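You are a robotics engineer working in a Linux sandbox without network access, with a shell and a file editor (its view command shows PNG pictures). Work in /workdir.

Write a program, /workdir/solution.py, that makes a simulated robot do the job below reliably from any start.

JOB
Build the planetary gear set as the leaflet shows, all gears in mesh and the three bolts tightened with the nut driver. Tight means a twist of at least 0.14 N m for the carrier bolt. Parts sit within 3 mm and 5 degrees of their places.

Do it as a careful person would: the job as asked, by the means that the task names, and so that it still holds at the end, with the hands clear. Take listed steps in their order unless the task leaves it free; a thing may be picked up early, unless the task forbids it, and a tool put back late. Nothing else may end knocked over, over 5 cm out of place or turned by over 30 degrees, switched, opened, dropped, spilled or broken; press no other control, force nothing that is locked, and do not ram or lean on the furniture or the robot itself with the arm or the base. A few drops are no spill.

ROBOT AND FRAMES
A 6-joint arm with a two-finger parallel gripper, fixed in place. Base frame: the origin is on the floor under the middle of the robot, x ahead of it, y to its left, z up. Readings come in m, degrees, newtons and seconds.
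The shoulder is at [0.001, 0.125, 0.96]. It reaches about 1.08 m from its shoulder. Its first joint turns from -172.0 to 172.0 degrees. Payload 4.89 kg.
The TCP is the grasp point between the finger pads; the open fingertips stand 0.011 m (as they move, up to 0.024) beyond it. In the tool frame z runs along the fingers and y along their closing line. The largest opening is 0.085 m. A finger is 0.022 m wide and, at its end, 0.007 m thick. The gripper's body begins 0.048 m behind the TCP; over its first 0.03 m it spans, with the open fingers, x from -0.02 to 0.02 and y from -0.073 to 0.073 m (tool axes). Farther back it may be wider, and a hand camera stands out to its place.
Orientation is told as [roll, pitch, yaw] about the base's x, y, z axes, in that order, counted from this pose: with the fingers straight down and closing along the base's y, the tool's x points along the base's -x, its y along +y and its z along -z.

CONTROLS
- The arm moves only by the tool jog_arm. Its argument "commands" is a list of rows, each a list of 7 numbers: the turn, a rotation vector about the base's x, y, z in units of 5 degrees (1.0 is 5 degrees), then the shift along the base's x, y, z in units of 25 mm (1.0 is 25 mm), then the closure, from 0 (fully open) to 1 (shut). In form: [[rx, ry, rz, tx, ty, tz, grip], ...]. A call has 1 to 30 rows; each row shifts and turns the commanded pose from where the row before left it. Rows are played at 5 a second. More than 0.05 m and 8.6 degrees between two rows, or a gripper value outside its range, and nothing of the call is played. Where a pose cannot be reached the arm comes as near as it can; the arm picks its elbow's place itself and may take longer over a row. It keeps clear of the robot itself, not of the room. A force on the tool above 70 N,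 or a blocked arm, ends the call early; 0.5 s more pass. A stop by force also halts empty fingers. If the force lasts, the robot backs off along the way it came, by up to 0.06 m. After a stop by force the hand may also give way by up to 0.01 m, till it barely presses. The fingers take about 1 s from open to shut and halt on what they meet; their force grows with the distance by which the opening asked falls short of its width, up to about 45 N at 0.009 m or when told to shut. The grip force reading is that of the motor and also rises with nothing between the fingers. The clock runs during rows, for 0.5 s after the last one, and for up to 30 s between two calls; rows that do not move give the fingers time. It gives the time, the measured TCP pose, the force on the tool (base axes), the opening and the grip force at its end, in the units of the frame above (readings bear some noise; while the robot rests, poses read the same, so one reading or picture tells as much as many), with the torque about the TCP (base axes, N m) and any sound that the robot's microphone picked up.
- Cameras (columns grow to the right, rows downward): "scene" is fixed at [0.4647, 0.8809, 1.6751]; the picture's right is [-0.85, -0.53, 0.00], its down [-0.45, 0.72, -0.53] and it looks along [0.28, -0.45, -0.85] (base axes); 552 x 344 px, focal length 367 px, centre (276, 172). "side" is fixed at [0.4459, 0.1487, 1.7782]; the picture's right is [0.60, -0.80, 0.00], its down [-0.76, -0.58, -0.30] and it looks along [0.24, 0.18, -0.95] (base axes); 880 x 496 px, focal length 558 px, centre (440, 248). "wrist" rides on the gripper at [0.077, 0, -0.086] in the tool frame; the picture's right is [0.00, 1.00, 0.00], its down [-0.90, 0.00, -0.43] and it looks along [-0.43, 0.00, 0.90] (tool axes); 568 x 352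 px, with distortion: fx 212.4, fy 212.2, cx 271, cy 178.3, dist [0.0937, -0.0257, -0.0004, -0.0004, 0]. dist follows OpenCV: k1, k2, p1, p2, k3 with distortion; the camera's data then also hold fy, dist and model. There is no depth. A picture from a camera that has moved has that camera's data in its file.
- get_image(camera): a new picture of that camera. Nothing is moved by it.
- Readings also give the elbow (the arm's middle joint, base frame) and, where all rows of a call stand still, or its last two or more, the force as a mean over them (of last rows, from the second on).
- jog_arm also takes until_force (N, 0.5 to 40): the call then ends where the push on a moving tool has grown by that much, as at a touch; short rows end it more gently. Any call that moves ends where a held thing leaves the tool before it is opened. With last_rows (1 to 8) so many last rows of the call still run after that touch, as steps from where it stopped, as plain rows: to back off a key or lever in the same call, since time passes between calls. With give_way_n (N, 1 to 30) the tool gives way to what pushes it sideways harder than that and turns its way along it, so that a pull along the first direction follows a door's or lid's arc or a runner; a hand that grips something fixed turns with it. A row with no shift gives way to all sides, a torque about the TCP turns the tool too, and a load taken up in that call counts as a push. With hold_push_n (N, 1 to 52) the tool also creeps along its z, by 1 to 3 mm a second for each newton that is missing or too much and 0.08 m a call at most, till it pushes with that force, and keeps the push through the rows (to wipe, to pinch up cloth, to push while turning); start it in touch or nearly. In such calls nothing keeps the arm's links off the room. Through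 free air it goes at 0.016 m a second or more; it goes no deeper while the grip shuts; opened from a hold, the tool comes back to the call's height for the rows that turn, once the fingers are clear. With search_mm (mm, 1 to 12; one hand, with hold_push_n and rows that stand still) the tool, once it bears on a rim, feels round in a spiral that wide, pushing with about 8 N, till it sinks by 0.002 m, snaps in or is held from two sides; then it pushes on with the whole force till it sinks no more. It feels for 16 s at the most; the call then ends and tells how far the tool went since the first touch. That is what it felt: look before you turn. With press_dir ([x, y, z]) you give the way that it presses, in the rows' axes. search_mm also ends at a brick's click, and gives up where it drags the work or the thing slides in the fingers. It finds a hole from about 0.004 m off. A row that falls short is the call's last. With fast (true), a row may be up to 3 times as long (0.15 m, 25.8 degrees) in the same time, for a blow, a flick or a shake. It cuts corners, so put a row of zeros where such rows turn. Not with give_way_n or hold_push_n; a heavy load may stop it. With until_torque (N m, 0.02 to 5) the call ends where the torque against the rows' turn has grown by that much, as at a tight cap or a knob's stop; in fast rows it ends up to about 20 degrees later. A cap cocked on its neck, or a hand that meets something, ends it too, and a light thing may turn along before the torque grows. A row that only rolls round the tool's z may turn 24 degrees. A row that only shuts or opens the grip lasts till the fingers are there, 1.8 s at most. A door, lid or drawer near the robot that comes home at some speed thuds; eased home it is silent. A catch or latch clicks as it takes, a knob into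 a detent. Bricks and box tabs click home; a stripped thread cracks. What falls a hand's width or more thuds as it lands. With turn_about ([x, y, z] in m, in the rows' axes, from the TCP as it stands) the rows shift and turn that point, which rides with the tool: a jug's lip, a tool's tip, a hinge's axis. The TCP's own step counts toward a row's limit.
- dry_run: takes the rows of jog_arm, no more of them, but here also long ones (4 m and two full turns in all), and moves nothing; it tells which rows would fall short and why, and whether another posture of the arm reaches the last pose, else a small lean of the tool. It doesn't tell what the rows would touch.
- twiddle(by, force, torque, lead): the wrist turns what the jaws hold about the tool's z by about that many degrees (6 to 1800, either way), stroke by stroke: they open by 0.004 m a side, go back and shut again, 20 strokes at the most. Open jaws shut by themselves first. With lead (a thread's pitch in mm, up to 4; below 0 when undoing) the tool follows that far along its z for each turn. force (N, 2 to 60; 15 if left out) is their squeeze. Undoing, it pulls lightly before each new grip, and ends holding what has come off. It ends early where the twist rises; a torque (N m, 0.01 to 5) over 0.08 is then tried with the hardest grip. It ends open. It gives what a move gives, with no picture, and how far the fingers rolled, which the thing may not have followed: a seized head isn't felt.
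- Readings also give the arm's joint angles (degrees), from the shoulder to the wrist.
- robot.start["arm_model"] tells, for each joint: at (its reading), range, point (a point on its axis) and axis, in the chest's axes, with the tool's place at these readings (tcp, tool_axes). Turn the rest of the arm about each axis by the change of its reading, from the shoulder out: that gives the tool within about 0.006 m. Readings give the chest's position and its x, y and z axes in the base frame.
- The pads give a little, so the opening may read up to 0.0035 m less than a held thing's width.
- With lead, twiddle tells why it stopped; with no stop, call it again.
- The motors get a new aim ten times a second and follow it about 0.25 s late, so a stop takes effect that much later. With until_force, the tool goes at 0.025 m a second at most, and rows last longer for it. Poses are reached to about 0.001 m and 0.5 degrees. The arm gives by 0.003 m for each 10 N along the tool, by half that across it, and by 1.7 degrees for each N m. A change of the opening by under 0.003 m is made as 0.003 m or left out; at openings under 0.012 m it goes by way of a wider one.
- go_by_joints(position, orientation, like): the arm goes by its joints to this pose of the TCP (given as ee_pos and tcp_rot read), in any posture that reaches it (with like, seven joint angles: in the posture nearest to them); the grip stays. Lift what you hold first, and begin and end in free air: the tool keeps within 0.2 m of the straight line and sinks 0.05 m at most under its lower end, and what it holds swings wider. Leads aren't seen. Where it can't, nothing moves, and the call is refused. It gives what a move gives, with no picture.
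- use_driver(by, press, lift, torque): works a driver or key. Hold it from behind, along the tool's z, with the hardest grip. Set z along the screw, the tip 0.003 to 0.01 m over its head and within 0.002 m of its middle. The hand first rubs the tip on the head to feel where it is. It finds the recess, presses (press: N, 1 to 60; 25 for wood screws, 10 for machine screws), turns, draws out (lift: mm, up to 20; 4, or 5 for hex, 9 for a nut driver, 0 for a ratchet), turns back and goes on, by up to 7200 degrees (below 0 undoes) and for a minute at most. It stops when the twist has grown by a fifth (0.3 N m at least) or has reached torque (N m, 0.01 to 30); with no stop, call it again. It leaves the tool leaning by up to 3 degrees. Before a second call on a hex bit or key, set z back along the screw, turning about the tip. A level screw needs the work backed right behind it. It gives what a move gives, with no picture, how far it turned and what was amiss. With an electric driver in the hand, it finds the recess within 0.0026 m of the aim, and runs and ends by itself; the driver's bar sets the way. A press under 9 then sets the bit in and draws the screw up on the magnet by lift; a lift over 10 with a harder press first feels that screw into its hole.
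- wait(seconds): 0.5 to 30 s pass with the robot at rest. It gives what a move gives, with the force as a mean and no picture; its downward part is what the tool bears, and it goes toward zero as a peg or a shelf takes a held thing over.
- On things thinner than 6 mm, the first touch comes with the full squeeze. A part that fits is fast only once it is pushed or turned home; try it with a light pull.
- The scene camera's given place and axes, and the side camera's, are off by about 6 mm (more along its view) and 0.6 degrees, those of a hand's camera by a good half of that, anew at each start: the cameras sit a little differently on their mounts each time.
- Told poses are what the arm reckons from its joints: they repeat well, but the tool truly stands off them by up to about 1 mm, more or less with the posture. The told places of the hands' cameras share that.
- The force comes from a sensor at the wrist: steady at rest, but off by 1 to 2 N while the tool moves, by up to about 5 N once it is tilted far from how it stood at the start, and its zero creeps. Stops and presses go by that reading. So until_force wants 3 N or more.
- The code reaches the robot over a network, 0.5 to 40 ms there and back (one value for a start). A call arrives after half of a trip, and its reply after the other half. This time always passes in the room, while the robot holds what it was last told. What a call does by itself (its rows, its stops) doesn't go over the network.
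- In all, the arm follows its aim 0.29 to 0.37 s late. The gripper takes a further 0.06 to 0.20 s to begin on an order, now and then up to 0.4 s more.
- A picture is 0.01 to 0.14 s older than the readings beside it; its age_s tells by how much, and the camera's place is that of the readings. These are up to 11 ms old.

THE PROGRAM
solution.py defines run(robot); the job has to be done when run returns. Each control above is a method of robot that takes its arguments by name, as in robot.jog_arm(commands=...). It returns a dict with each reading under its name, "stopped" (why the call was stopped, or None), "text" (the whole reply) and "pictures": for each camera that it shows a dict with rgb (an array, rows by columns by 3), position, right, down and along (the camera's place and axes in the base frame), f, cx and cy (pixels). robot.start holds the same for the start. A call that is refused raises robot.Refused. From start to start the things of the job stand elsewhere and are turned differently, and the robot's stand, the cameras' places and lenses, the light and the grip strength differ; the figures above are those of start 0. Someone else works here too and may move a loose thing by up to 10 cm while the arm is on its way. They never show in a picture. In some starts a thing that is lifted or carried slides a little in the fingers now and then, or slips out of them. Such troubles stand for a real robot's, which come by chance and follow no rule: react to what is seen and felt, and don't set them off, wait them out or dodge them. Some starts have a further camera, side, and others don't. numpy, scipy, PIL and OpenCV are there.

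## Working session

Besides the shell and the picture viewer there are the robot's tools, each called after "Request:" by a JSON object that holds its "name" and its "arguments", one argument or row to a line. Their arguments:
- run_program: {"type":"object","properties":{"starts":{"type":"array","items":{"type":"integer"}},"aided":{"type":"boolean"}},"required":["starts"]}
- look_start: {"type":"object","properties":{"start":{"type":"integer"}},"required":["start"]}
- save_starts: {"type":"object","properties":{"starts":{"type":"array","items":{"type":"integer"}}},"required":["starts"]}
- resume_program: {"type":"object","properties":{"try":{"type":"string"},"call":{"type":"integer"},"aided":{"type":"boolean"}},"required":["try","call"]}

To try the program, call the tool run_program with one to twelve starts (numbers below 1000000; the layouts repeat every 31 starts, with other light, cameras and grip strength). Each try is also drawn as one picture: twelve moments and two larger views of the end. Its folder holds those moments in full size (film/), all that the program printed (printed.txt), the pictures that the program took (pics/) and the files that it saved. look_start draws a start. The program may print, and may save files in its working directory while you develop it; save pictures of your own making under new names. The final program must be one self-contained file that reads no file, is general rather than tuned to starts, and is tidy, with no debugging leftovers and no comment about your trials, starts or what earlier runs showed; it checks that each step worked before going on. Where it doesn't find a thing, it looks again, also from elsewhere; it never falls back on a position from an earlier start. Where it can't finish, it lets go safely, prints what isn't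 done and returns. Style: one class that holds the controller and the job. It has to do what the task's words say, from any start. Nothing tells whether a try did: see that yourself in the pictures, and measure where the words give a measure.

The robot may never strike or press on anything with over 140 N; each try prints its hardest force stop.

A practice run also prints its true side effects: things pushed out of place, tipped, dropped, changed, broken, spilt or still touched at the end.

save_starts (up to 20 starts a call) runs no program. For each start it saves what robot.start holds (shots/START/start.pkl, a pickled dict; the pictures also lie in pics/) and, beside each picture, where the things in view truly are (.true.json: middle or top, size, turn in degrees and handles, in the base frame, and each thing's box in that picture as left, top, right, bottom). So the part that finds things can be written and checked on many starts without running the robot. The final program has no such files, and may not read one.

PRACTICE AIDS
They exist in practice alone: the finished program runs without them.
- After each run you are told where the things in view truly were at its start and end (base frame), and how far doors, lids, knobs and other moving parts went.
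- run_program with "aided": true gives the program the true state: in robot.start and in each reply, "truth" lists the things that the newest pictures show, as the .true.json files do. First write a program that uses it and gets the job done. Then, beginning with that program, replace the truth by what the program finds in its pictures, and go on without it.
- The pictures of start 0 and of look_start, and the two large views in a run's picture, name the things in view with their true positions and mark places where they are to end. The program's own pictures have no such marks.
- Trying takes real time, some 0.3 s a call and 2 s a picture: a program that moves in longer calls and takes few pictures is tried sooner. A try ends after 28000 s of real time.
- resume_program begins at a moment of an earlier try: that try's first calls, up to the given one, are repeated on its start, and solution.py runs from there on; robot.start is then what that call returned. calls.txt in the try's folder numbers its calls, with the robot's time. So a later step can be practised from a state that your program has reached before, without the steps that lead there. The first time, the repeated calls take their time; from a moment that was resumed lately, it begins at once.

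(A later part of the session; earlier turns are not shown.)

Request:
{"name": "run_program", "arguments": {
  "starts": [593,594,595,596,597,598,599,600,601,602,606,611]
}}

```text
start 593: the program ran to its end; ended at 1336 s after 671 calls; force stops 0; side effects: none; picture: runs/082_start593/film.png
truly, at the start (base frame, m): planet carrier middle [0.693, 0.433, 0.757], turned -86.0 degrees; bronze thrust washer middle [0.621, 0.706, 0.759], turned -93.0 degrees; bronze thrust washer middle [0.618, 0.658, 0.759], turned -93.0 degrees; bronze thrust washer middle [0.616, 0.61, 0.759], turned -93.0 degrees; bronze thrust washer middle [0.613, 0.562, 0.759], turned -93.0 degrees; needle bearing middle [0.58, 0.657, 0.758], turned -104.0 degrees; planet gear middle [0.652, -0.076, 0.749], turned 46.0 degrees; needle bearing middle [0.51, 0.63, 0.749], turned -94.0 degrees; planet gear middle [0.629, 0.209, 0.749], turned -39.0 degrees; needle bearing middle [0.61, 0.826, 0.749], turned 1.0 degrees; planet gear middle [0.549, 0.123, 0.749], turned -137.0 degrees; sun gear middle [0.506, 0.384, 0.768], turned 81.0 degrees; ring gear middle [0.745, 0.216, 0.756], turned -178.0 degrees; carrier plate middle [0.751, 0.766, 0.75], turned 72.0 degrees; thrust bearing middle [0.561, 0.285, 0.745], turned -3.0 degrees; carrier bolt middle [0.82, 0.49, 0.747], turned 168.0 degrees
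truly, at the end (base frame, m): planet carrier middle [0.693, 0.433, 0.757], turned -87.0 degrees; bronze thrust washer middle [0.695, 0.392, 0.751], turned -58.0 degrees; bronze thrust washer middle [0.656, 0.451, 0.751], turned -128.0 degrees; bronze thrust washer middle [0.727, 0.456, 0.751], turned -126.0 degrees; bronze thrust washer middle [0.693, 0.433, 0.751], turned -83.0 degrees; needle bearing middle [0.656, 0.452, 0.761], turned -79.0 degrees; planet gear middle [0.656, 0.452, 0.761], turned 83.0 degrees; needle bearing middle [0.727, 0.456, 0.761], turned -95.0 degrees; planet gear middle [0.696, 0.393, 0.761], turned 34.0 degrees; needle bearing middle [0.696, 0.392, 0.761], turned 6.0 degrees; planet gear middle [0.727, 0.456, 0.761], turned 177.0 degrees; sun gear middle [0.693, 0.433, 0.78], turned 74.0 degrees; ring gear middle [0.694, 0.433, 0.766], turned -116.0 degrees; carrier plate middle [0.694, 0.433, 0.781], turned 153.0 degrees; thrust bearing middle [0.694, 0.433, 0.796], turned 25.0 degrees; carrier bolt middle [0.658, 0.41, 0.773], turned -162.0 degrees
The gear set is built and its bolts are tight.

start 594: the program ran to its end; ended at 1527 s after 769 calls; force stops 0; side effects: none; picture: runs/082_start594/film.png
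truly, at the start (base frame, m): planet carrier middle [0.649, 0.415, 0.757], turned -88.0 degrees; bronze thrust washer middle [0.613, 0.684, 0.759], turned -91.0 degrees; bronze thrust washer middle [0.612, 0.636, 0.759], turned -91.0 degrees; bronze thrust washer middle [0.611, 0.588, 0.759], turned -91.0 degrees; bronze thrust washer middle [0.609, 0.54, 0.759], turned -91.0 degrees; needle bearing middle [0.496, 0.593, 0.749], turned 44.0 degrees; planet gear middle [0.568, 0.15, 0.749], turned 83.0 degrees; needle bearing middle [0.679, 0.633, 0.749], turned -18.0 degrees; planet gear middle [0.557, 0.278, 0.749], turned 117.0 degrees; needle bearing middle [0.516, 0.451, 0.749], turned -139.0 degrees; planet gear middle [0.48, 0.308, 0.749], turned -134.0 degrees; sun gear middle [0.818, 0.492, 0.768], turned -168.0 degrees; ring gear middle [0.748, 0.23, 0.756], turned -117.0 degrees; carrier plate middle [0.741, 0.747, 0.75], turned -129.0 degrees; thrust bearing middle [0.488, 0.025, 0.745], turned -139.0 degrees; carrier bolt middle [0.547, 0.358, 0.747], turned -98.0 degrees
truly, at the end (base frame, m): planet carrier middle [0.65, 0.415, 0.757], turned -88.0 degrees; bronze thrust washer middle [0.652, 0.374, 0.751], turned -85.0 degrees; bronze thrust washer middle [0.614, 0.435, 0.751], turned -141.0 degrees; bronze thrust washer middle [0.685, 0.437, 0.751], turned -82.0 degrees; bronze thrust washer middle [0.65, 0.415, 0.751], turned -81.0 degrees; needle bearing middle [0.614, 0.434, 0.761], turned 48.0 degrees; planet gear middle [0.613, 0.434, 0.761], turned 107.0 degrees; needle bearing middle [0.652, 0.374, 0.761], turned -1.0 degrees; planet gear middle [0.652, 0.374, 0.761], turned -134.0 degrees; needle bearing middle [0.685, 0.437, 0.761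], turned -136.0 degrees; planet gear middle [0.685, 0.437, 0.761], turned -135.0 degrees; sun gear middle [0.65, 0.415, 0.78], turned -169.0 degrees; ring gear middle [0.651, 0.414, 0.766], turned -79.0 degrees; carrier plate middle [0.65, 0.415, 0.781], turned -88.0 degrees; thrust bearing middle [0.65, 0.414, 0.796], turned -90.0 degrees; carrier bolt middle [0.648, 0.457, 0.773], turned -103.0 degrees
The gear set is built and its bolts are tight.

start 595: the program ran to its end; ended at 1472 s after 726 calls; force stops 0; side effects: none; picture: runs/082_start595/film.png
truly, at the start (base frame, m): planet carrier middle [0.573, -0.591, 0.757], turned 38.0 degrees; bronze thrust washer middle [0.721, -0.294, 0.759], turned -135.0 degrees; bronze thrust washer middle [0.687, -0.328, 0.759], turned -135.0 degrees; bronze thrust washer middle [0.654, -0.362, 0.759], turned -135.0 degrees; bronze thrust washer middle [0.62, -0.396, 0.759], turned -135.0 degrees; needle bearing middle [0.738, -0.463, 0.749], turned 11.0 degrees; planet gear middle [0.31, -0.538, 0.749], turned 45.0 degrees; needle bearing middle [0.593, -0.226, 0.749], turned 150.0 degrees; planet gear middle [0.509, -0.4, 0.749], turned -175.0 degrees; needle bearing middle [0.701, -0.444, 0.749], turned -140.0 degrees; planet gear middle [0.141, -0.713, 0.749], turned -139.0 degrees; sun gear middle [0.417, -0.531, 0.768], turned -52.0 degrees; ring gear middle [0.429, -0.72, 0.756], turned -22.0 degrees; carrier plate middle [0.882, -0.442, 0.75], turned 146.0 degrees; thrust bearing middle [0.304, -0.629, 0.745], turned 154.0 degrees; carrier bolt middle [0.653, -0.5, 0.747], turned -121.0 degrees
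truly, at the end (base frame, m): planet carrier middle [0.572, -0.591, 0.757], turned 38.0 degrees; bronze thrust washer middle [0.578, -0.632, 0.751], turned -177.0 degrees; bronze thrust washer middle [0.534, -0.575, 0.751], turned 163.0 degrees; bronze thrust washer middle [0.605, -0.566, 0.751], turned -137.0 degrees; bronze thrust washer middle [0.572, -0.591, 0.751], turned 163.0 degrees; needle bearing middle [0.577, -0.632, 0.761], turned -12.0 degrees; planet gear middle [0.605, -0.565, 0.761], turned 86.0 degrees; needle bearing middle [0.605, -0.565, 0.761], turned 122.0 degrees; planet gear middle [0.534, -0.575, 0.761], turned 112.0 degrees; needle bearing middle [0.534, -0.575, 0.761], turned -150.0 degrees; planet gear middle [0.578, -0.633, 0.761], turned -81.0 degrees; sun gear middle [0.572, -0.591, 0.78], turned -43.0 degrees; ring gear middle [0.572, -0.592, 0.766], turned -22.0 degrees; carrier plate middle [0.572, -0.591, 0.781], turned 158.0 degrees; thrust bearing middle [0.572, -0.591, 0.796], turned 176.0 degrees; carrier bolt middle [0.539, -0.617, 0.773], turned 20.0 degrees
The gear set is built and its bolts are tight.

start 596: the program ran to its end; ended at 1491 s after 752 calls; force stops 0; side effects: none; picture: runs/082_start596/film.png
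truly, at the start (base frame, m): planet carrier middle [0.668, 0.349, 0.757], turned -99.0 degrees; bronze thrust washer middle [0.63, 0.657, 0.759], turned -100.0 degrees; bronze thrust washer middle [0.622, 0.61, 0.759], turned -100.0 degrees; bronze thrust washer middle [0.613, 0.563, 0.759], turned -100.0 degrees; bronze thrust washer middle [0.605, 0.515, 0.759], turned -100.0 degrees; needle bearing middle [0.551, 0.314, 0.749], turned -70.0 degrees; planet gear middle [0.522, 0.042, 0.749], turned 119.0 degrees; needle bearing middle [0.476, 0.498, 0.749], turned -6.0 degrees; planet gear middle [0.487, 0.14, 0.749], turned 104.0 degrees; needle bearing middle [0.472, 0.325, 0.749], turned -26.0 degrees; planet gear middle [0.495, 0.268, 0.749], turned -16.0 degrees; sun gear middle [0.802, 0.469, 0.768], turned -130.0 degrees; ring gear middle [0.703, 0.114, 0.756], turned -88.0 degrees; carrier plate middle [0.794, 0.625, 0.75], turned -79.0 degrees; thrust bearing middle [0.562, 0.173, 0.745], turned 167.0 degrees; carrier bolt middle [0.522, 0.437, 0.747], turned 27.0 degrees
truly, at the end (base frame, m): planet carrier middle [0.668, 0.349, 0.757], turned -99.0 degrees; bronze thrust washer middle [0.661, 0.308, 0.751], turned -91.0 degrees; bronze thrust washer middle [0.635, 0.375, 0.751], turned -163.0 degrees; bronze thrust washer middle [0.706, 0.363, 0.751], turned -173.0 degrees; bronze thrust washer middle [0.667, 0.349, 0.751], turned -85.0 degrees; needle bearing middle [0.635, 0.375, 0.761], turned -55.0 degrees; planet gear middle [0.636, 0.375, 0.761], turned 139.0 degrees; needle bearing middle [0.661, 0.308, 0.761], turned 2.0 degrees; planet gear middle [0.706, 0.364, 0.761], turned 163.0 degrees; needle bearing middle [0.706, 0.363,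 0.761], turned -39.0 degrees; planet gear middle [0.661, 0.308, 0.761], turned -28.0 degrees; sun gear middle [0.667, 0.349, 0.78], turned -139.0 degrees; ring gear middle [0.668, 0.35, 0.766], turned -100.0 degrees; carrier plate middle [0.668, 0.349, 0.781], turned -100.0 degrees; thrust bearing middle [0.668, 0.349, 0.796], turned 173.0 degrees; carrier bolt middle [0.7, 0.322, 0.773], turned -176.0 degrees
The gear set is built and its bolts are tight.

start 597: the program ran to its end; ended at 1305 s after 646 calls; force stops 0; side effects: none; picture: runs/082_start597/film.png
truly, at the start (base frame, m): planet carrier middle [0.751, 0.272, 0.757], turned -116.0 degrees; bronze thrust washer middle [0.621, 0.574, 0.759], turned -104.0 degrees; bronze thrust washer middle [0.609, 0.528, 0.759], turned -104.0 degrees; bronze thrust washer middle [0.597, 0.481, 0.759], turned -104.0 degrees; bronze thrust washer middle [0.585, 0.435, 0.759], turned -104.0 degrees; needle bearing middle [0.476, 0.594, 0.749], turned 169.0 degrees; planet gear middle [0.493, 0.067, 0.749], turned -158.0 degrees; needle bearing middle [0.572, 0.262, 0.749], turned -132.0 degrees; planet gear middle [0.576, 0.203, 0.749], turned 72.0 degrees; needle bearing middle [0.469, 0.36, 0.749], turned 0.0 degrees; planet gear middle [0.725, -0.148, 0.749], turned 155.0 degrees; sun gear middle [0.7, 0.517, 0.768], turned 94.0 degrees; ring gear middle [0.629, 0.045, 0.756], turned 84.0 degrees; carrier plate middle [0.749, 0.682, 0.75], turned 132.0 degrees; thrust bearing middle [0.555, -0.115, 0.745], turned 17.0 degrees; carrier bolt middle [0.54, 0.311, 0.747], turned 61.0 degrees
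truly, at the end (base frame, m): planet carrier middle [0.751, 0.272, 0.757], turned -116.0 degrees; bronze thrust washer middle [0.732, 0.235, 0.751], turned -106.0 degrees; bronze thrust washer middle [0.727, 0.307, 0.751], turned 179.0 degrees; bronze thrust washer middle [0.792, 0.275, 0.751], turned 178.0 degrees; bronze thrust washer middle [0.751, 0.272, 0.751], turned -107.0 degrees; needle bearing middle [0.732, 0.235, 0.761], turned 144.0 degrees; planet gear middle [0.791, 0.275, 0.761], turned -44.0 degrees; needle bearing middle [0.728, 0.307, 0.761], turned -158.0 degrees; planet gear middle [0.728, 0.307, 0.761], turned 53.0 degrees; needle bearing middle [0.792, 0.275, 0.761], turned -11.0 degrees; planet gear middle [0.732, 0.235, 0.761], turned -116.0 degrees; sun gear middle [0.751, 0.273, 0.78], turned 83.0 degrees; ring gear middle [0.751, 0.272, 0.766], turned 116.0 degrees; carrier plate middle [0.751, 0.272, 0.781], turned 124.0 degrees; thrust bearing middle [0.751, 0.272, 0.796], turned 52.0 degrees; carrier bolt middle [0.709, 0.27, 0.773], turned 165.0 degrees
The gear set is built and its bolts are tight.

start 598: the program ran to its end; ended at 1970 s after 964 calls; force stops 0; side effects: none; picture: runs/082_start598/film.png
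truly, at the start (base frame, m): planet carrier middle [0.705, 0.354, 0.757], turned 15.0 degrees; bronze thrust washer middle [0.679, 0.65, 0.759], turned -87.0 degrees; bronze thrust washer middle [0.681, 0.602, 0.759], turned -87.0 degrees; bronze thrust washer middle [0.683, 0.554, 0.759], turned -87.0 degrees; bronze thrust washer middle [0.685, 0.506, 0.759], turned -87.0 degrees; needle bearing middle [0.583, 0.425, 0.749], turned -148.0 degrees; planet gear middle [0.55, 0.335, 0.749], turned 23.0 degrees; needle bearing middle [0.54, 0.477, 0.749], turned 147.0 degrees; planet gear middle [0.621, 0.15, 0.749], turned -1.0 degrees; needle bearing middle [0.569, 0.526, 0.749], turned 124.0 degrees; planet gear middle [0.638, -0.13, 0.749], turned 163.0 degrees; sun gear middle [0.85, 0.503, 0.768], turned -97.0 degrees; ring gear middle [0.739, 0.107, 0.756], turned 92.0 degrees; carrier plate middle [0.858, 0.657, 0.75], turned 83.0 degrees; thrust bearing middle [0.566, 0.232, 0.745], turned 157.0 degrees; carrier bolt middle [0.537, 0.425, 0.747], turned 119.0 degrees
truly, at the end (base frame, m): planet carrier middle [0.705, 0.355, 0.757], turned 15.0 degrees; bronze thrust washer middle [0.694, 0.314, 0.751], turned -88.0 degrees; bronze thrust washer middle [0.675, 0.384, 0.751], turned -161.0 degrees; bronze thrust washer middle [0.745, 0.366, 0.751], turned -115.0 degrees; bronze thrust washer middle [0.705, 0.355, 0.751], turned -92.0 degrees; needle bearing middle [0.744, 0.365, 0.761], turned -141.0 degrees; planet gear middle [0.694, 0.314, 0.761], turned -53.0 degrees; needle bearing middle [0.676, 0.384, 0.761], turned 148.0 degrees; planet gear middle [0.745, 0.366, 0.761], turned 70.0 degrees; needle bearing middle [0.694, 0.315, 0.761],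 turned 164.0 degrees; planet gear middle [0.675, 0.384, 0.761], turned -100.0 degrees; sun gear middle [0.705, 0.354, 0.78], turned -89.0 degrees; ring gear middle [0.704, 0.356, 0.766], turned 77.0 degrees; carrier plate middle [0.705, 0.355, 0.781], turned 136.0 degrees; thrust bearing middle [0.704, 0.355, 0.796], turned 168.0 degrees; carrier bolt middle [0.716, 0.395, 0.773], turned 176.0 degrees
The gear set is built and its bolts are tight.

start 599: the program ran to its end; ended at 1677 s after 838 calls; force stops 0; side effects: none; picture: runs/082_start599/film.png
truly, at the start (base frame, m): planet carrier middle [0.831, 0.316, 0.757], turned 1.0 degrees; bronze thrust washer middle [0.642, 0.663, 0.759], turned -83.0 degrees; bronze thrust washer middle [0.647, 0.615, 0.759], turned -83.0 degrees; bronze thrust washer middle [0.653, 0.568, 0.759], turned -83.0 degrees; bronze thrust washer middle [0.659, 0.52, 0.759], turned -83.0 degrees; needle bearing middle [0.875, 0.503, 0.749], turned 145.0 degrees; planet gear middle [0.626, -0.014, 0.749], turned -76.0 degrees; needle bearing middle [0.532, 0.367, 0.749], turned 119.0 degrees; planet gear middle [0.6, 0.234, 0.749], turned 112.0 degrees; needle bearing middle [0.551, 0.53, 0.749], turned -83.0 degrees; planet gear middle [0.557, -0.005, 0.749], turned 32.0 degrees; sun gear middle [0.587, 0.367, 0.768], turned 86.0 degrees; ring gear middle [0.726, 0.125, 0.756], turned 15.0 degrees; carrier plate middle [0.837, 0.607, 0.75], turned 116.0 degrees; thrust bearing middle [0.52, 0.293, 0.745], turned 106.0 degrees; carrier bolt middle [0.726, 0.387, 0.747], turned 118.0 degrees
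truly, at the end (base frame, m): planet carrier middle [0.831, 0.316, 0.757], turned 0.0 degrees; bronze thrust washer middle [0.811, 0.28, 0.751], turned -143.0 degrees; bronze thrust washer middle [0.811, 0.351, 0.751], turned -55.0 degrees; bronze thrust washer middle [0.872, 0.316, 0.751], turned -115.0 degrees; bronze thrust washer middle [0.831, 0.316, 0.751], turned -115.0 degrees; needle bearing middle [0.811, 0.281, 0.761], turned 139.0 degrees; planet gear middle [0.811, 0.351, 0.761], turned -73.0 degrees; needle bearing middle [0.872, 0.316, 0.761], turned 138.0 degrees; planet gear middle [0.811, 0.281, 0.761], turned 145.0 degrees; needle bearing middle [0.811, 0.351, 0.761], turned -109.0 degrees; planet gear middle [0.872, 0.317, 0.761], turned 95.0 degrees; sun gear middle [0.832, 0.316, 0.78], turned 81.0 degrees; ring gear middle [0.832, 0.317, 0.766], turned 91.0 degrees; carrier plate middle [0.831, 0.316, 0.781], turned 120.0 degrees; thrust bearing middle [0.831, 0.317, 0.796], turned 92.0 degrees; carrier bolt middle [0.789, 0.316, 0.773], turned 167.0 degrees
The gear set is built and its bolts are tight.

start 600: the program ran to its end; ended at 1361 s after 709 calls; force stops 0; side effects: none; picture: runs/082_start600/film.png
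truly, at the start (base frame, m): planet carrier middle [0.63, 0.337, 0.757], turned -31.0 degrees; bronze thrust washer middle [0.665, 0.65, 0.759], turned -87.0 degrees; bronze thrust washer middle [0.668, 0.602, 0.759], turned -87.0 degrees; bronze thrust washer middle [0.67, 0.554, 0.759], turned -87.0 degrees; bronze thrust washer middle [0.673, 0.506, 0.759], turned -87.0 degrees; needle bearing middle [0.625, 0.738, 0.749], turned 165.0 degrees; planet gear middle [0.595, -0.007, 0.749], turned -70.0 degrees; needle bearing middle [0.768, 0.368, 0.749], turned -94.0 degrees; planet gear middle [0.815, 0.255, 0.749], turned -137.0 degrees; needle bearing middle [0.843, 0.362, 0.749], turned 56.0 degrees; planet gear middle [0.503, 0.034, 0.749], turned 158.0 degrees; sun gear middle [0.813, 0.462, 0.768], turned -174.0 degrees; ring gear middle [0.734, 0.115, 0.756], turned -102.0 degrees; carrier plate middle [0.801, 0.613, 0.75], turned -152.0 degrees; thrust bearing middle [0.739, -0.121, 0.745], turned -45.0 degrees; carrier bolt middle [0.741, 0.491, 0.747], turned 39.0 degrees
truly, at the end (base frame, m): planet carrier middle [0.63, 0.336, 0.757], turned -31.0 degrees; bronze thrust washer middle [0.665, 0.315, 0.751], turned -60.0 degrees; bronze thrust washer middle [0.593, 0.317, 0.751], turned -138.0 degrees; bronze thrust washer middle [0.631, 0.377, 0.751], turned -87.0 degrees; bronze thrust washer middle [0.63, 0.336, 0.751], turned -37.0 degrees; needle bearing middle [0.665, 0.315, 0.761], turned 85.0 degrees; planet gear middle [0.594, 0.317, 0.761], turned 17.0 degrees; needle bearing middle [0.631, 0.378, 0.761], turned -55.0 degrees; planet gear middle [0.665, 0.315, 0.761], turned -126.0 degrees; needle bearing middle [0.594, 0.317, 0.761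], turned 80.0 degrees; planet gear middle [0.631, 0.377, 0.761], turned -175.0 degrees; sun gear middle [0.63, 0.336, 0.78], turned -172.0 degrees; ring gear middle [0.629, 0.336, 0.766], turned -69.0 degrees; carrier plate middle [0.63, 0.336, 0.781], turned -151.0 degrees; thrust bearing middle [0.63, 0.336, 0.796], turned 14.0 degrees; carrier bolt middle [0.629, 0.294, 0.773], turned -165.0 degrees
The gear set is built and its bolts are tight.

start 601: the program ran to its end; ended at 1271 s after 663 calls; force stops 0; side effects: none; picture: runs/082_start601/film.png
truly, at the start (base frame, m): planet carrier middle [0.608, 0.335, 0.757], turned -178.0 degrees; bronze thrust washer middle [0.649, 0.607, 0.759], turned -124.0 degrees; bronze thrust washer middle [0.622, 0.568, 0.759], turned -124.0 degrees; bronze thrust washer middle [0.595, 0.528, 0.759], turned -124.0 degrees; bronze thrust washer middle [0.568, 0.488, 0.759], turned -124.0 degrees; needle bearing middle [0.747, 0.56, 0.749], turned -50.0 degrees; planet gear middle [0.542, -0.029, 0.749], turned -162.0 degrees; needle bearing middle [0.473, 0.376, 0.749], turned 76.0 degrees; planet gear middle [0.469, 0.143, 0.749], turned -174.0 degrees; needle bearing middle [0.699, 0.767, 0.749], turned 51.0 degrees; planet gear middle [0.493, 0.257, 0.749], turned 1.0 degrees; sun gear middle [0.775, 0.373, 0.768], turned -107.0 degrees; ring gear middle [0.619, 0.117, 0.756], turned -108.0 degrees; carrier plate middle [0.797, 0.665, 0.75], turned 32.0 degrees; thrust bearing middle [0.594, -0.092, 0.745], turned 180.0 degrees; carrier bolt middle [0.714, 0.354, 0.747], turned -27.0 degrees
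truly, at the end (base frame, m): planet carrier middle [0.608, 0.335, 0.757], turned -179.0 degrees; bronze thrust washer middle [0.629, 0.3, 0.751], turned 161.0 degrees; bronze thrust washer middle [0.567, 0.334, 0.751], turned -146.0 degrees; bronze thrust washer middle [0.628, 0.372, 0.751], turned -112.0 degrees; bronze thrust washer middle [0.608, 0.335, 0.751], turned 174.0 degrees; needle bearing middle [0.567, 0.335, 0.761], turned -58.0 degrees; planet gear middle [0.567, 0.335, 0.761], turned -155.0 degrees; needle bearing middle [0.628, 0.372, 0.761], turned 63.0 degrees; planet gear middle [0.628, 0.372, 0.761], turned -130.0 degrees; needle bearing middle [0.629, 0.3, 0.761], turned 17.0 degrees; planet gear middle [0.63, 0.3, 0.761], turned -83.0 degrees; sun gear middle [0.608, 0.335, 0.78], turned -99.0 degrees; ring gear middle [0.608, 0.336, 0.766], turned -81.0 degrees; carrier plate middle [0.608, 0.336, 0.781], turned 61.0 degrees; thrust bearing middle [0.608, 0.336, 0.796], turned -139.0 degrees; carrier bolt middle [0.586, 0.371, 0.773], turned -72.0 degrees
The gear set is built and its bolts are tight.

start 602: the program ran to its end; ended at 1194 s after 612 calls; force stops 0; side effects: none; picture: runs/082_start602/film.png
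truly, at the start (base frame, m): planet carrier middle [0.848, 0.143, 0.757], turned -169.0 degrees; bronze thrust washer middle [0.71, 0.409, 0.759], turned -88.0 degrees; bronze thrust washer middle [0.712, 0.361, 0.759], turned -88.0 degrees; bronze thrust washer middle [0.713, 0.313, 0.759], turned -88.0 degrees; bronze thrust washer middle [0.715, 0.265, 0.759], turned -88.0 degrees; needle bearing middle [0.814, 0.404, 0.749], turned -49.0 degrees; planet gear middle [0.658, 0.002, 0.749], turned -101.0 degrees; needle bearing middle [0.574, 0.236, 0.749], turned 113.0 degrees; planet gear middle [0.603, -0.126, 0.749], turned -137.0 degrees; needle bearing middle [0.589, 0.289, 0.749], turned -43.0 degrees; planet gear middle [0.626, -0.34, 0.749], turned 8.0 degrees; sun gear middle [0.766, -0.013, 0.768], turned 55.0 degrees; ring gear middle [0.833, -0.148, 0.756], turned -85.0 degrees; carrier plate middle [0.9, 0.306, 0.75], turned -80.0 degrees; thrust bearing middle [0.731, -0.298, 0.745], turned -112.0 degrees; carrier bolt middle [0.872, 0.401, 0.747], turned 33.0 degrees
truly, at the end (base frame, m): planet carrier middle [0.849, 0.143, 0.757], turned -169.0 degrees; bronze thrust washer middle [0.875, 0.111, 0.751], turned -142.0 degrees; bronze thrust washer middle [0.808, 0.135, 0.751], turned -97.0 degrees; bronze thrust washer middle [0.862, 0.181, 0.751], turned -92.0 degrees; bronze thrust washer middle [0.848, 0.143, 0.751], turned -99.0 degrees; needle bearing middle [0.876, 0.111, 0.761], turned -96.0 degrees; planet gear middle [0.808, 0.135, 0.761], turned -25.0 degrees; needle bearing middle [0.862, 0.181, 0.761], turned 132.0 degrees; planet gear middle [0.862, 0.181, 0.761], turned -168.0 degrees; needle bearing middle [0.808, 0.135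, 0.761], turned -77.0 degrees; planet gear middle [0.875, 0.111, 0.761], turned 46.0 degrees; sun gear middle [0.849, 0.143, 0.78], turned 69.0 degrees; ring gear middle [0.848, 0.142, 0.766], turned -94.0 degrees; carrier plate middle [0.849, 0.143, 0.781], turned -50.0 degrees; thrust bearing middle [0.849, 0.143, 0.796], turned -61.0 degrees; carrier bolt middle [0.89, 0.15, 0.773], turned 179.0 degrees
The gear set is built and its bolts are tight.

start 606: the program ran to its end; ended at 1344 s after 691 calls; force stops 0; side effects: none; picture: runs/082_start606/film.png
truly, at the start (base frame, m): planet carrier middle [0.688, 0.382, 0.757], turned -89.0 degrees; bronze thrust washer middle [0.637, 0.732, 0.759], turned -83.0 degrees; bronze thrust washer middle [0.643, 0.684, 0.759], turned -83.0 degrees; bronze thrust washer middle [0.649, 0.636, 0.759], turned -83.0 degrees; bronze thrust washer middle [0.655, 0.589, 0.759], turned -83.0 degrees; needle bearing middle [0.754, 0.596, 0.749], turned -26.0 degrees; planet gear middle [0.599, 0.256, 0.749], turned 16.0 degrees; needle bearing middle [0.666, 0.517, 0.749], turned -178.0 degrees; planet gear middle [0.592, 0.126, 0.749], turned 100.0 degrees; needle bearing middle [0.508, 0.644, 0.749], turned -66.0 degrees; planet gear middle [0.55, 0.478, 0.749], turned -38.0 degrees; sun gear middle [0.783, 0.541, 0.768], turned -97.0 degrees; ring gear middle [0.798, 0.187, 0.756], turned 164.0 degrees; carrier plate middle [0.802, 0.707, 0.75], turned 119.0 degrees; thrust bearing middle [0.746, 0.003, 0.745], turned -107.0 degrees; carrier bolt middle [0.873, 0.421, 0.747], turned 33.0 degrees
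truly, at the end (base frame, m): planet carrier middle [0.688, 0.382, 0.757], turned -89.0 degrees; bronze thrust washer middle [0.689, 0.34, 0.751], turned -80.0 degrees; bronze thrust washer middle [0.652, 0.402, 0.751], turned -146.0 degrees; bronze thrust washer middle [0.723, 0.403, 0.751], turned -101.0 degrees; bronze thrust washer middle [0.688, 0.382, 0.751], turned -85.0 degrees; needle bearing middle [0.688, 0.341, 0.761], turned 4.0 degrees; planet gear middle [0.652, 0.403, 0.761], turned 78.0 degrees; needle bearing middle [0.652, 0.402, 0.761], turned -158.0 degrees; planet gear middle [0.724, 0.402, 0.761], turned 177.0 degrees; needle bearing middle [0.724, 0.403, 0.761], turned -79.0 degrees; planet gear middle [0.689, 0.341, 0.761], turned 7.0 degrees; sun gear middle [0.688, 0.381, 0.78], turned -110.0 degrees; ring gear middle [0.688, 0.382, 0.766], turned 158.0 degrees; carrier plate middle [0.688, 0.382, 0.781], turned 151.0 degrees; thrust bearing middle [0.689, 0.382, 0.796], turned -53.0 degrees; carrier bolt middle [0.725, 0.361, 0.773], turned 122.0 degrees
The gear set is built and its bolts are tight.

start 611: the program ran to its end; ended at 1318 s after 654 calls; force stops 0; side effects: none; picture: runs/082_start611/film.png
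truly, at the start (base frame, m): planet carrier middle [0.629, 0.367, 0.757], turned -90.0 degrees; bronze thrust washer middle [0.64, 0.713, 0.759], turned -87.0 degrees; bronze thrust washer middle [0.643, 0.665, 0.759], turned -87.0 degrees; bronze thrust washer middle [0.645, 0.617, 0.759], turned -87.0 degrees; bronze thrust washer middle [0.647, 0.569, 0.759], turned -87.0 degrees; needle bearing middle [0.74, 0.528, 0.749], turned 53.0 degrees; planet gear middle [0.562, 0.24, 0.749], turned -45.0 degrees; needle bearing middle [0.576, 0.497, 0.749], turned 94.0 degrees; planet gear middle [0.508, 0.313, 0.749], turned 168.0 degrees; needle bearing middle [0.461, 0.502, 0.749], turned 138.0 degrees; planet gear middle [0.498, 0.064, 0.749], turned -13.0 degrees; sun gear middle [0.487, 0.636, 0.768], turned -6.0 degrees; ring gear middle [0.748, 0.195, 0.756], turned 104.0 degrees; carrier plate middle [0.751, 0.733, 0.75], turned 85.0 degrees; thrust bearing middle [0.622, -0.035, 0.745], turned -145.0 degrees; carrier bolt middle [0.696, 0.486, 0.747], turned 157.0 degrees
truly, at the end (base frame, m): planet carrier middle [0.629, 0.367, 0.757], turned -91.0 degrees; bronze thrust washer middle [0.629, 0.326, 0.751], turned -10.0 degrees; bronze thrust washer middle [0.593, 0.388, 0.751], turned -143.0 degrees; bronze thrust washer middle [0.665, 0.387, 0.751], turned -127.0 degrees; bronze thrust washer middle [0.629, 0.367, 0.751], turned -78.0 degrees; needle bearing middle [0.629, 0.326, 0.761], turned 18.0 degrees; planet gear middle [0.628, 0.326, 0.761], turned -44.0 degrees; needle bearing middle [0.593, 0.388, 0.761], turned 92.0 degrees; planet gear middle [0.593, 0.388, 0.761], turned 101.0 degrees; needle bearing middle [0.665, 0.388, 0.761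], turned 145.0 degrees; planet gear middle [0.665, 0.388, 0.761], turned 8.0 degrees; sun gear middle [0.629, 0.367, 0.78], turned -31.0 degrees; ring gear middle [0.629, 0.368, 0.766], turned 89.0 degrees; carrier plate middle [0.629, 0.367, 0.781], turned 149.0 degrees; thrust bearing middle [0.629, 0.367, 0.796], turned -95.0 degrees; carrier bolt middle [0.593, 0.347, 0.773], turned -167.0 degrees
The gear set is built and its bolts are tight.
```

```bash
cd /workdir && cat dev/ends.py | head -40; python3 dev/ends.py 082; ls runs/082_start593; cat dev/surveys.py | head -60; for d in runs/082_*; do echo $d; cat $d/printed.txt | head -5; done
```

```text
import cv2,numpy as np,glob,sys,json
ims=[]
for r in sorted(glob.glob('/workdir/runs/%s_start*'%sys.argv[1])):
    f=sorted(glob.glob(r+'/pics/*_wrist.png'),key=lambda p:int(p.split('/')[-1].split('_')[0]))[-1]
    j=json.load(open(f[:-3]+'json')); a=cv2.imread(f)
    fl=j.get('f',j.get('fx')); cx,cy=j['cx'],j['cy']; half=0.5*fl
    M=np.array([[half/180,0,cx-half],[0,half/180,cy-0.08*fl-half]])
    b=cv2.warpAffine(a,M,(360,360),flags=cv2.INTER_CUBIC|cv2.WARP_INVERSE_MAP); b=(255*(b/255.)**0.7).astype(np.uint8)
    cv2.putText(b,r.split('start')[1],(3,15),0,.5,(0,255,255),1); ims.append(b)
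while len(ims)%4: ims.append(ims[0]*0)
cv2.imwrite('/tmp/o.png',np.vstack([np.hstack(ims[i:i+4]) for i in range(0,len(ims),4)]))
calls.txt
film
film.png
pics
printed.txt
solution.py
import sys,glob,json,numpy as np
for run in sys.argv[1:]:
    fs=sorted(glob.glob('/workdir/runs/%s/pics/*_wrist.json'%run),key=lambda p:int(p.split('/')[-1].split('_')[0]))[1:]
    calls=[l.split() for l in open('/workdir/runs/%s/calls.txt'%run)]
    gi=[c for c in calls if c[-1]=='get_image']
    z=[json.load(open(f))['position'][2] for f in fs]; nm=[f.split('/')[-1][:-11] for f in fs]
    out=[];i=0
    while i<len(z):
        j=i
        while j<len(z) and z[j]>1.04: j+=1
        if j-i>=7 and i>0: out.append('survey at call %s t %s, pics before %s'%(gi[i][0],gi[i][1],nm[max(i-5,0):i]))
        i=max(j,i+1)
    print(run,len(calls),'twiddles',[c[0] for c in calls if c[-1]=='twiddle']); [print('   ',o) for o in out]
runs/082_start593
The gear set is built and its bolts are tight.
runs/082_start594
The gear set is built and its bolts are tight.
runs/082_start595
The gear set is built and its bolts are tight.
runs/082_start596
The gear set is built and its bolts are tight.
runs/082_start597
The gear set is built and its bolts are tight.
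runs/082_start598
The gear set is built and its bolts are tight.
runs/082_start599
The gear set is built and its bolts are tight.
runs/082_start600
The gear set is built and its bolts are tight.
runs/082_start601
The gear set is built and its bolts are tight.
runs/082_start602
The gear set is built and its bolts are tight.
runs/082_start606
The gear set is built and its bolts are tight.
runs/082_start611
The gear set is built and its bolts are tight.
```

View /tmp/o.png

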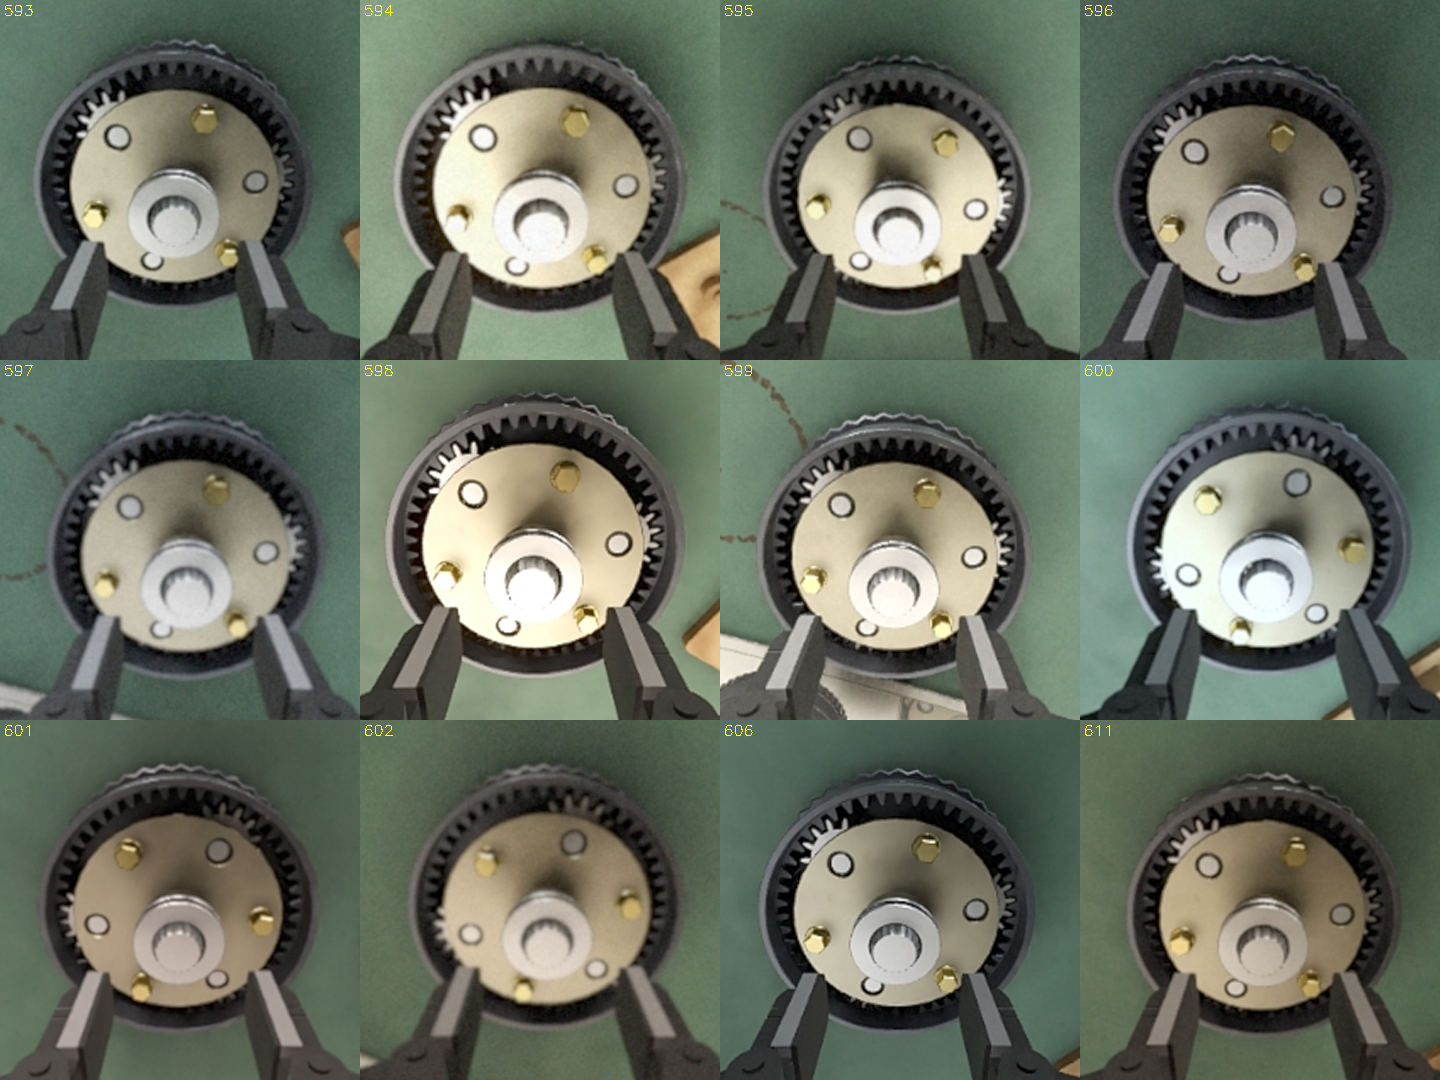

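```bash
cd /workdir && python3 dev/surveys.py $(ls runs | grep ^082_); cat dev/full.py; cat dev/strip.py; cat dev/plist.py; head -5 runs/082_start598/calls.txt
```

```text
082_start593 671 twiddles ['389', '451', '491']
082_start594 769 twiddles ['435', '488', '543']
    survey at call 155 t 290.3, pics before ['155', '157', '163', '166', '168']
    survey at call 275 t 500.8, pics before ['285', '287', '293', '296', '298']
    survey at call 713 t 1422.9, pics before ['743', '745', '750', '753', '755']
082_start595 726 twiddles ['357', '425', '478']
    survey at call 572 t 1138.1, pics before ['600', '604', '609', '613', '615']
082_start596 752 twiddles ['361', '415', '477']
    survey at call 574 t 1133.5, pics before ['609', '611', '613', '615', '620']
    survey at call 698 t 1389.3, pics before ['727', '729', '735', '738', '740']
082_start597 646 twiddles ['394', '435', '475']
    survey at call 294 t 538.3, pics before ['308', '310', '316', '319', '321']
082_start598 964 twiddles ['682', '724', '790']
    survey at call 264 t 484.3, pics before ['274', '276', '282', '285', '287']
    survey at call 307 t 587.9, pics before ['324', '326', '328', '332', '334']
    survey at call 344 t 688.5, pics before ['370', '372', '376', '378', '380']
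    survey at call 404 t 824.1, pics before ['416', '419', '422', '434', '436']
    survey at call 560 t 1075.3, pics before ['578', '581', '583', '595', '597']
082_start599 838 twiddles ['550', '591', '661']
    survey at call 313 t 568.2, pics before ['329', '331', '334', '336', '343']
    survey at call 451 t 825.1, pics before ['468', '471', '473', '480', '482']
082_start600 709 twiddles ['392', '495', '546']
    survey at call 411 t 727.9, pics before ['430', '436', '438', '441', '443']
082_start601 663 twiddles ['382', '444', '483']
082_start602 612 twiddles ['345', '397', '451']
082_start606 691 twiddles ['401', '458', '514']
    survey at call 166 t 316.8, pics before ['175', '177', '183', '186', '188']
082_start611 654 twiddles ['347', '388', '486']
    survey at call 406 t 746.9, pics before ['425', '427', '433', '436', '438']
import sys,cv2,numpy as np
run=sys.argv[1]; ims=[]
for n in sys.argv[2:]:
    a=cv2.imread('/workdir/runs/%s/pics/%03d_wrist.png'%(run,int(n))); b=cv2.resize(a,(540,340),interpolation=cv2.INTER_AREA); b=(255*(b/255.)**0.65).astype(np.uint8)
    cv2.putText(b,n,(3,15),0,.5,(0,255,255),1); ims.append(b)
while len(ims)%3: ims.append(ims[0]*0)
cv2.imwrite('/tmp/o.png',np.vstack([np.hstack(ims[i:i+3]) for i in range(0,len(ims),3)]))
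import sys,cv2,numpy as np
run=sys.argv[1]; ims=[]
for n in sys.argv[2:]:
    a=cv2.imread('/workdir/runs/%s/pics/%03d_wrist.png'%(run,int(n))); h,w=a.shape[:2]
    import json; j=json.load(open('/workdir/runs/%s/pics/%03d_wrist.json'%(run,int(n))))
    f=j.get('f',j.get('fx')); cx,cy=j['cx'],j['cy']; half=0.42*f
    M=np.array([[half/160,0,cx-half],[0,half/160,cy+0.08*f-half]])
    b=cv2.warpAffine(a,M,(320,320),flags=cv2.INTER_CUBIC|cv2.WARP_INVERSE_MAP); b=(255*(b/255.)**0.7).astype(np.uint8)
    cv2.putText(b,n,(3,15),0,.5,(0,255,255),1); ims.append(b)
while len(ims)%4: ims.append(ims[0]*0)
cv2.imwrite('/tmp/o.png',np.vstack([np.hstack(ims[i:i+4]) for i in range(0,len(ims),4)]))
import sys,glob,json,numpy as np
run=sys.argv[1]; t0=float(sys.argv[2]); t1=float(sys.argv[3])
fs=sorted(glob.glob('/workdir/runs/%s/pics/*_wrist.json'%run),key=lambda p:int(p.split('/')[-1].split('_')[0]))[1:]
calls=[l.split() for l in open('/workdir/runs/%s/calls.txt'%run)]
gi=[c for c in calls if c[-1]=='get_image']
print(len(fs),len(gi))
for f,c in zip(fs,gi):
    if t0<=float(c[1])<=t1:
        j=json.load(open(f)); print('call',c[0],'t',c[1],'pic',f.split('/')[-1][:-11],np.round(np.array(j['position'])*1000))
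1 1.5 s jog_arm
2 6.4 s jog_arm
3 6.5 s get_image
4 9.2 s jog_arm
5 9.2 s get_image
```

```bash
cd /workdir && grep -n "def \|^class " solution.py | head -170
```

```text
26:def changed(record, **fields):
30:def wrap(angle, period=360.0):
34:def heading(angle):
40:def bearing(vector):
44:def unit(vector):
48:def level_gap(first, second):
52:def turned(yaw=0.0, pitch=0.0, roll=0.0):
56:def frame(origin, axes=None):
60:def hand_frame(hand):
64:def to_world(pose, points):
68:def compose(outer, inner):
72:def relative(outer, pose):
76:def nudged(pose, change, pivot=None):
82:def spin_of(pose):
86:def lean_of(pose):
90:def corners(xs, ys, zs):
94:def circle(radius, z=0.0, count=24):
100:def solid(radius, bottom, top, weight=1.0, at=ORIGIN, inner=0.0):
107:def face(radius, z, weight=1.0, at=ORIGIN):
112:def bore(radius, z, weight=1.0, at=ORIGIN):
117:def slab(length, width, top, weight=1.0, at=ORIGIN):
125:def placed(shape, pose, weight=1.0):
133:def weighted(shape, weights):
137:def bodies(shape, pose):
149:def kind_of(name, count, radius, height, shape, **more):
212:def assembly_shape(fitted, weight=0.5):
217:def thing_of(kind, shape, pose, score=1.0, checked=True, fallen=False):
222:def middle_of(thing):
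226:def resting_poses(kind, spot):
240:def fallen_poses(kind, spot):
251:def project(view, points):
264:def sample(image, pixels, outside=0.0):
272:def mounted(view, mount):
278:def edges_of(image):
287:def make_view(picture, mount):
303:def suited(views, kind):
310:def hidden(view, solids):
320:def covered(points, eye, shape):
337:def outline(shape, pose, view):
365:def agreement(view, pixels, across, weights):
375:def search(views, shape, guesses, radius, step=1.0):
389:def nearest_edges(view, edges, reach):
406:def score_of(views, shape, pose):
414:def refine(views, shape, pose, slack, pivot=None):
419:    def posed(change):
422:    def misses(change):
442:def fit_mount(views, poses, marks):
448:    def misses(change):
457:def tooth_phase(views, pose, teeth):
474:def chart_of(low, high, cell):
481:def cells_of(chart, points):
487:def look_up(chart, values, points):
492:def area_of(chart, points):
498:def footprint(chart, thing):
502:def depth_within(chart, area):
507:def largest_patch(area):
514:def colours_at(views, chart, height):
524:def bare_bench(views, chart, height):
532:def colour_maps(views, chart, height):
556:def likely_spots(chart, colour, band, count):
570:def best_views(views, point, count=4):
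576:def recognise(views, kind, shape, guesses, radius):
585:def recognise_small(views, kind, spot, radius, guesses=()):
597:def recognise_fallen(views, kind, spot, radius):
599:    def fitted(shape, guesses):
613:def convincing(views, thing):
620:def poses_near(thing):
628:def settled(views, thing, floor):
647:def floor_at(kind, spot, bench, things):
660:def find_block(views, chart, wood, bench):
670:def spots_for(kind, chart, maps, things, ground, count):
685:def candidates_at(views, kind, spot, fitted):
704:def racked_bolt(block, hole):
710:def found_again(views, things):
716:def find_things(views, chart, bench, bare, known, fitted, held):
718:    def missing(kind):
721:    def merit(thing):
749:def find_fallen(views, chart, free, kind, place):
766:def credible(thing, chart, bare, ground):
775:def overlap(thing, other):
795:def arm_at(hand):
814:def reachable(hand, reserve=4.0):
820:def unwound(hand):
827:def hand_at(pose):
833:def hand_holding(grip, pose):
838:def upright_pitch(grip):
843:def shifted(hand, shift):
847:def orbited(hand, point, turn):
852:def within_reach(hand):
860:def fingertip(opening):
865:def loft(first, second, counts):
872:def gripper(opening):
889:def relief_of(chart, surroundings, things):
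901:def lift_needed(relief, hand, opening, level, load=()):
910:def margin_at(relief, hand, opening):
921:def crowding(thing, hand, opening):
932:def pad_chord(drop, pitch):
939:def pinching(point, drop, width, yaw, pitch):
947:def path_between(start, goal, height_needed):
975:def grasp_of(thing, purpose, cost, point, drop, yaw, pitch, width=None):
983:def leaning(pose, lean):
989:def upright_grasps(thing, floor):
1012:def wall_grasps(ring, middle, drop):
1022:def stretched_grasps(thing, point, drop):
1031:def edge_grasps(thing, point, drop, yaws, width=None):
1037:def fallen_grasps(thing, floor):
1046:def inverted_grasps(thing, floor):
1053:def side_grasps(thing, floor):
1076:def best_grasp(thing, floor, relief):
1104:class GearSetBuilder:
1107:    def __init__(self, robot):
1129:    def read(self, reply):
1134:    def play(self, path, **options):
1151:    def note_slip(self):
1160:    def line(self, start, goal, step=30.0):
1164:    def follow(self, path):
1171:    def move(self, goal, step=30.0):
1174:    def rise(self, height):
1177:    def lower(self, height, force=5.0, step=3.0):
1184:    def load(self):
1188:    def relief(self, without=None):
1191:    def travel(self, goal):
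1197:        def height_needed(hand):
1208:    def open_to(self, opening):
1212:    def let_go(self, play=6.0):
1218:    def look(self):
1225:    def past_load(self, view):
1229:    def look_from(self, hand):
1235:    def beside(self, hand):
1243:    def viewpoints(self):
1258:    def survey(self):
1274:    def take_stock(self, views):
1292:    def seek_fallen(self, views):
1305:    def the(self, kind):
1311:    def calibrate(self, far_views):
1326:        def sightings(spin):
1345:    def floor_under(self, thing):
1349:    def measure(self, thing, views):
1376:    def plan_grasp(self, thing):
1380:    def approach(self, thing):
1399:    def distrust(self, thing):
1403:    def shut(self):
1408:    def pinch_off_surface(self, grasp):
1428:    def pick(self, thing, grasp):
1453:    def free_spots(self, room):
1463:    def landing(self, hand):
1468:    def set_down(self):
1493:    def stand_in_rack(self):
1508:    def stand_driver(self):
1526:    def put_down(self):
1534:    def take(self, kind):
1549:    def candidates(self, kind):
1551:        def doubt(thing):
1564:    def way_to_seat(self, base, seat, spins):
1578:    def check_grip(self, views):
1612:    def views_over(self, hand, thing):
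1620:    def planet_phase(self, views):
1627:    def bring(self, pose):
1636:    def insert(self, seat, depth):
1665:    def bring_to_seat(self, kind, seat, depth):
1686:    def start_thread(self):
1692:    def sits(self, kind, seat, view):
1704:    def seen_in_seat(self, kind, seat, times):
1710:    def fit(self, kind, seat, depth):
1728:    def aim_driver(self, post):
1740:    def tighten(self, post):
1770:    def wind_back(self, home):
1781:    def stroke(self):
1788:    def draw_tight(self, rest):
1798:    def put_driver_back(self):
```

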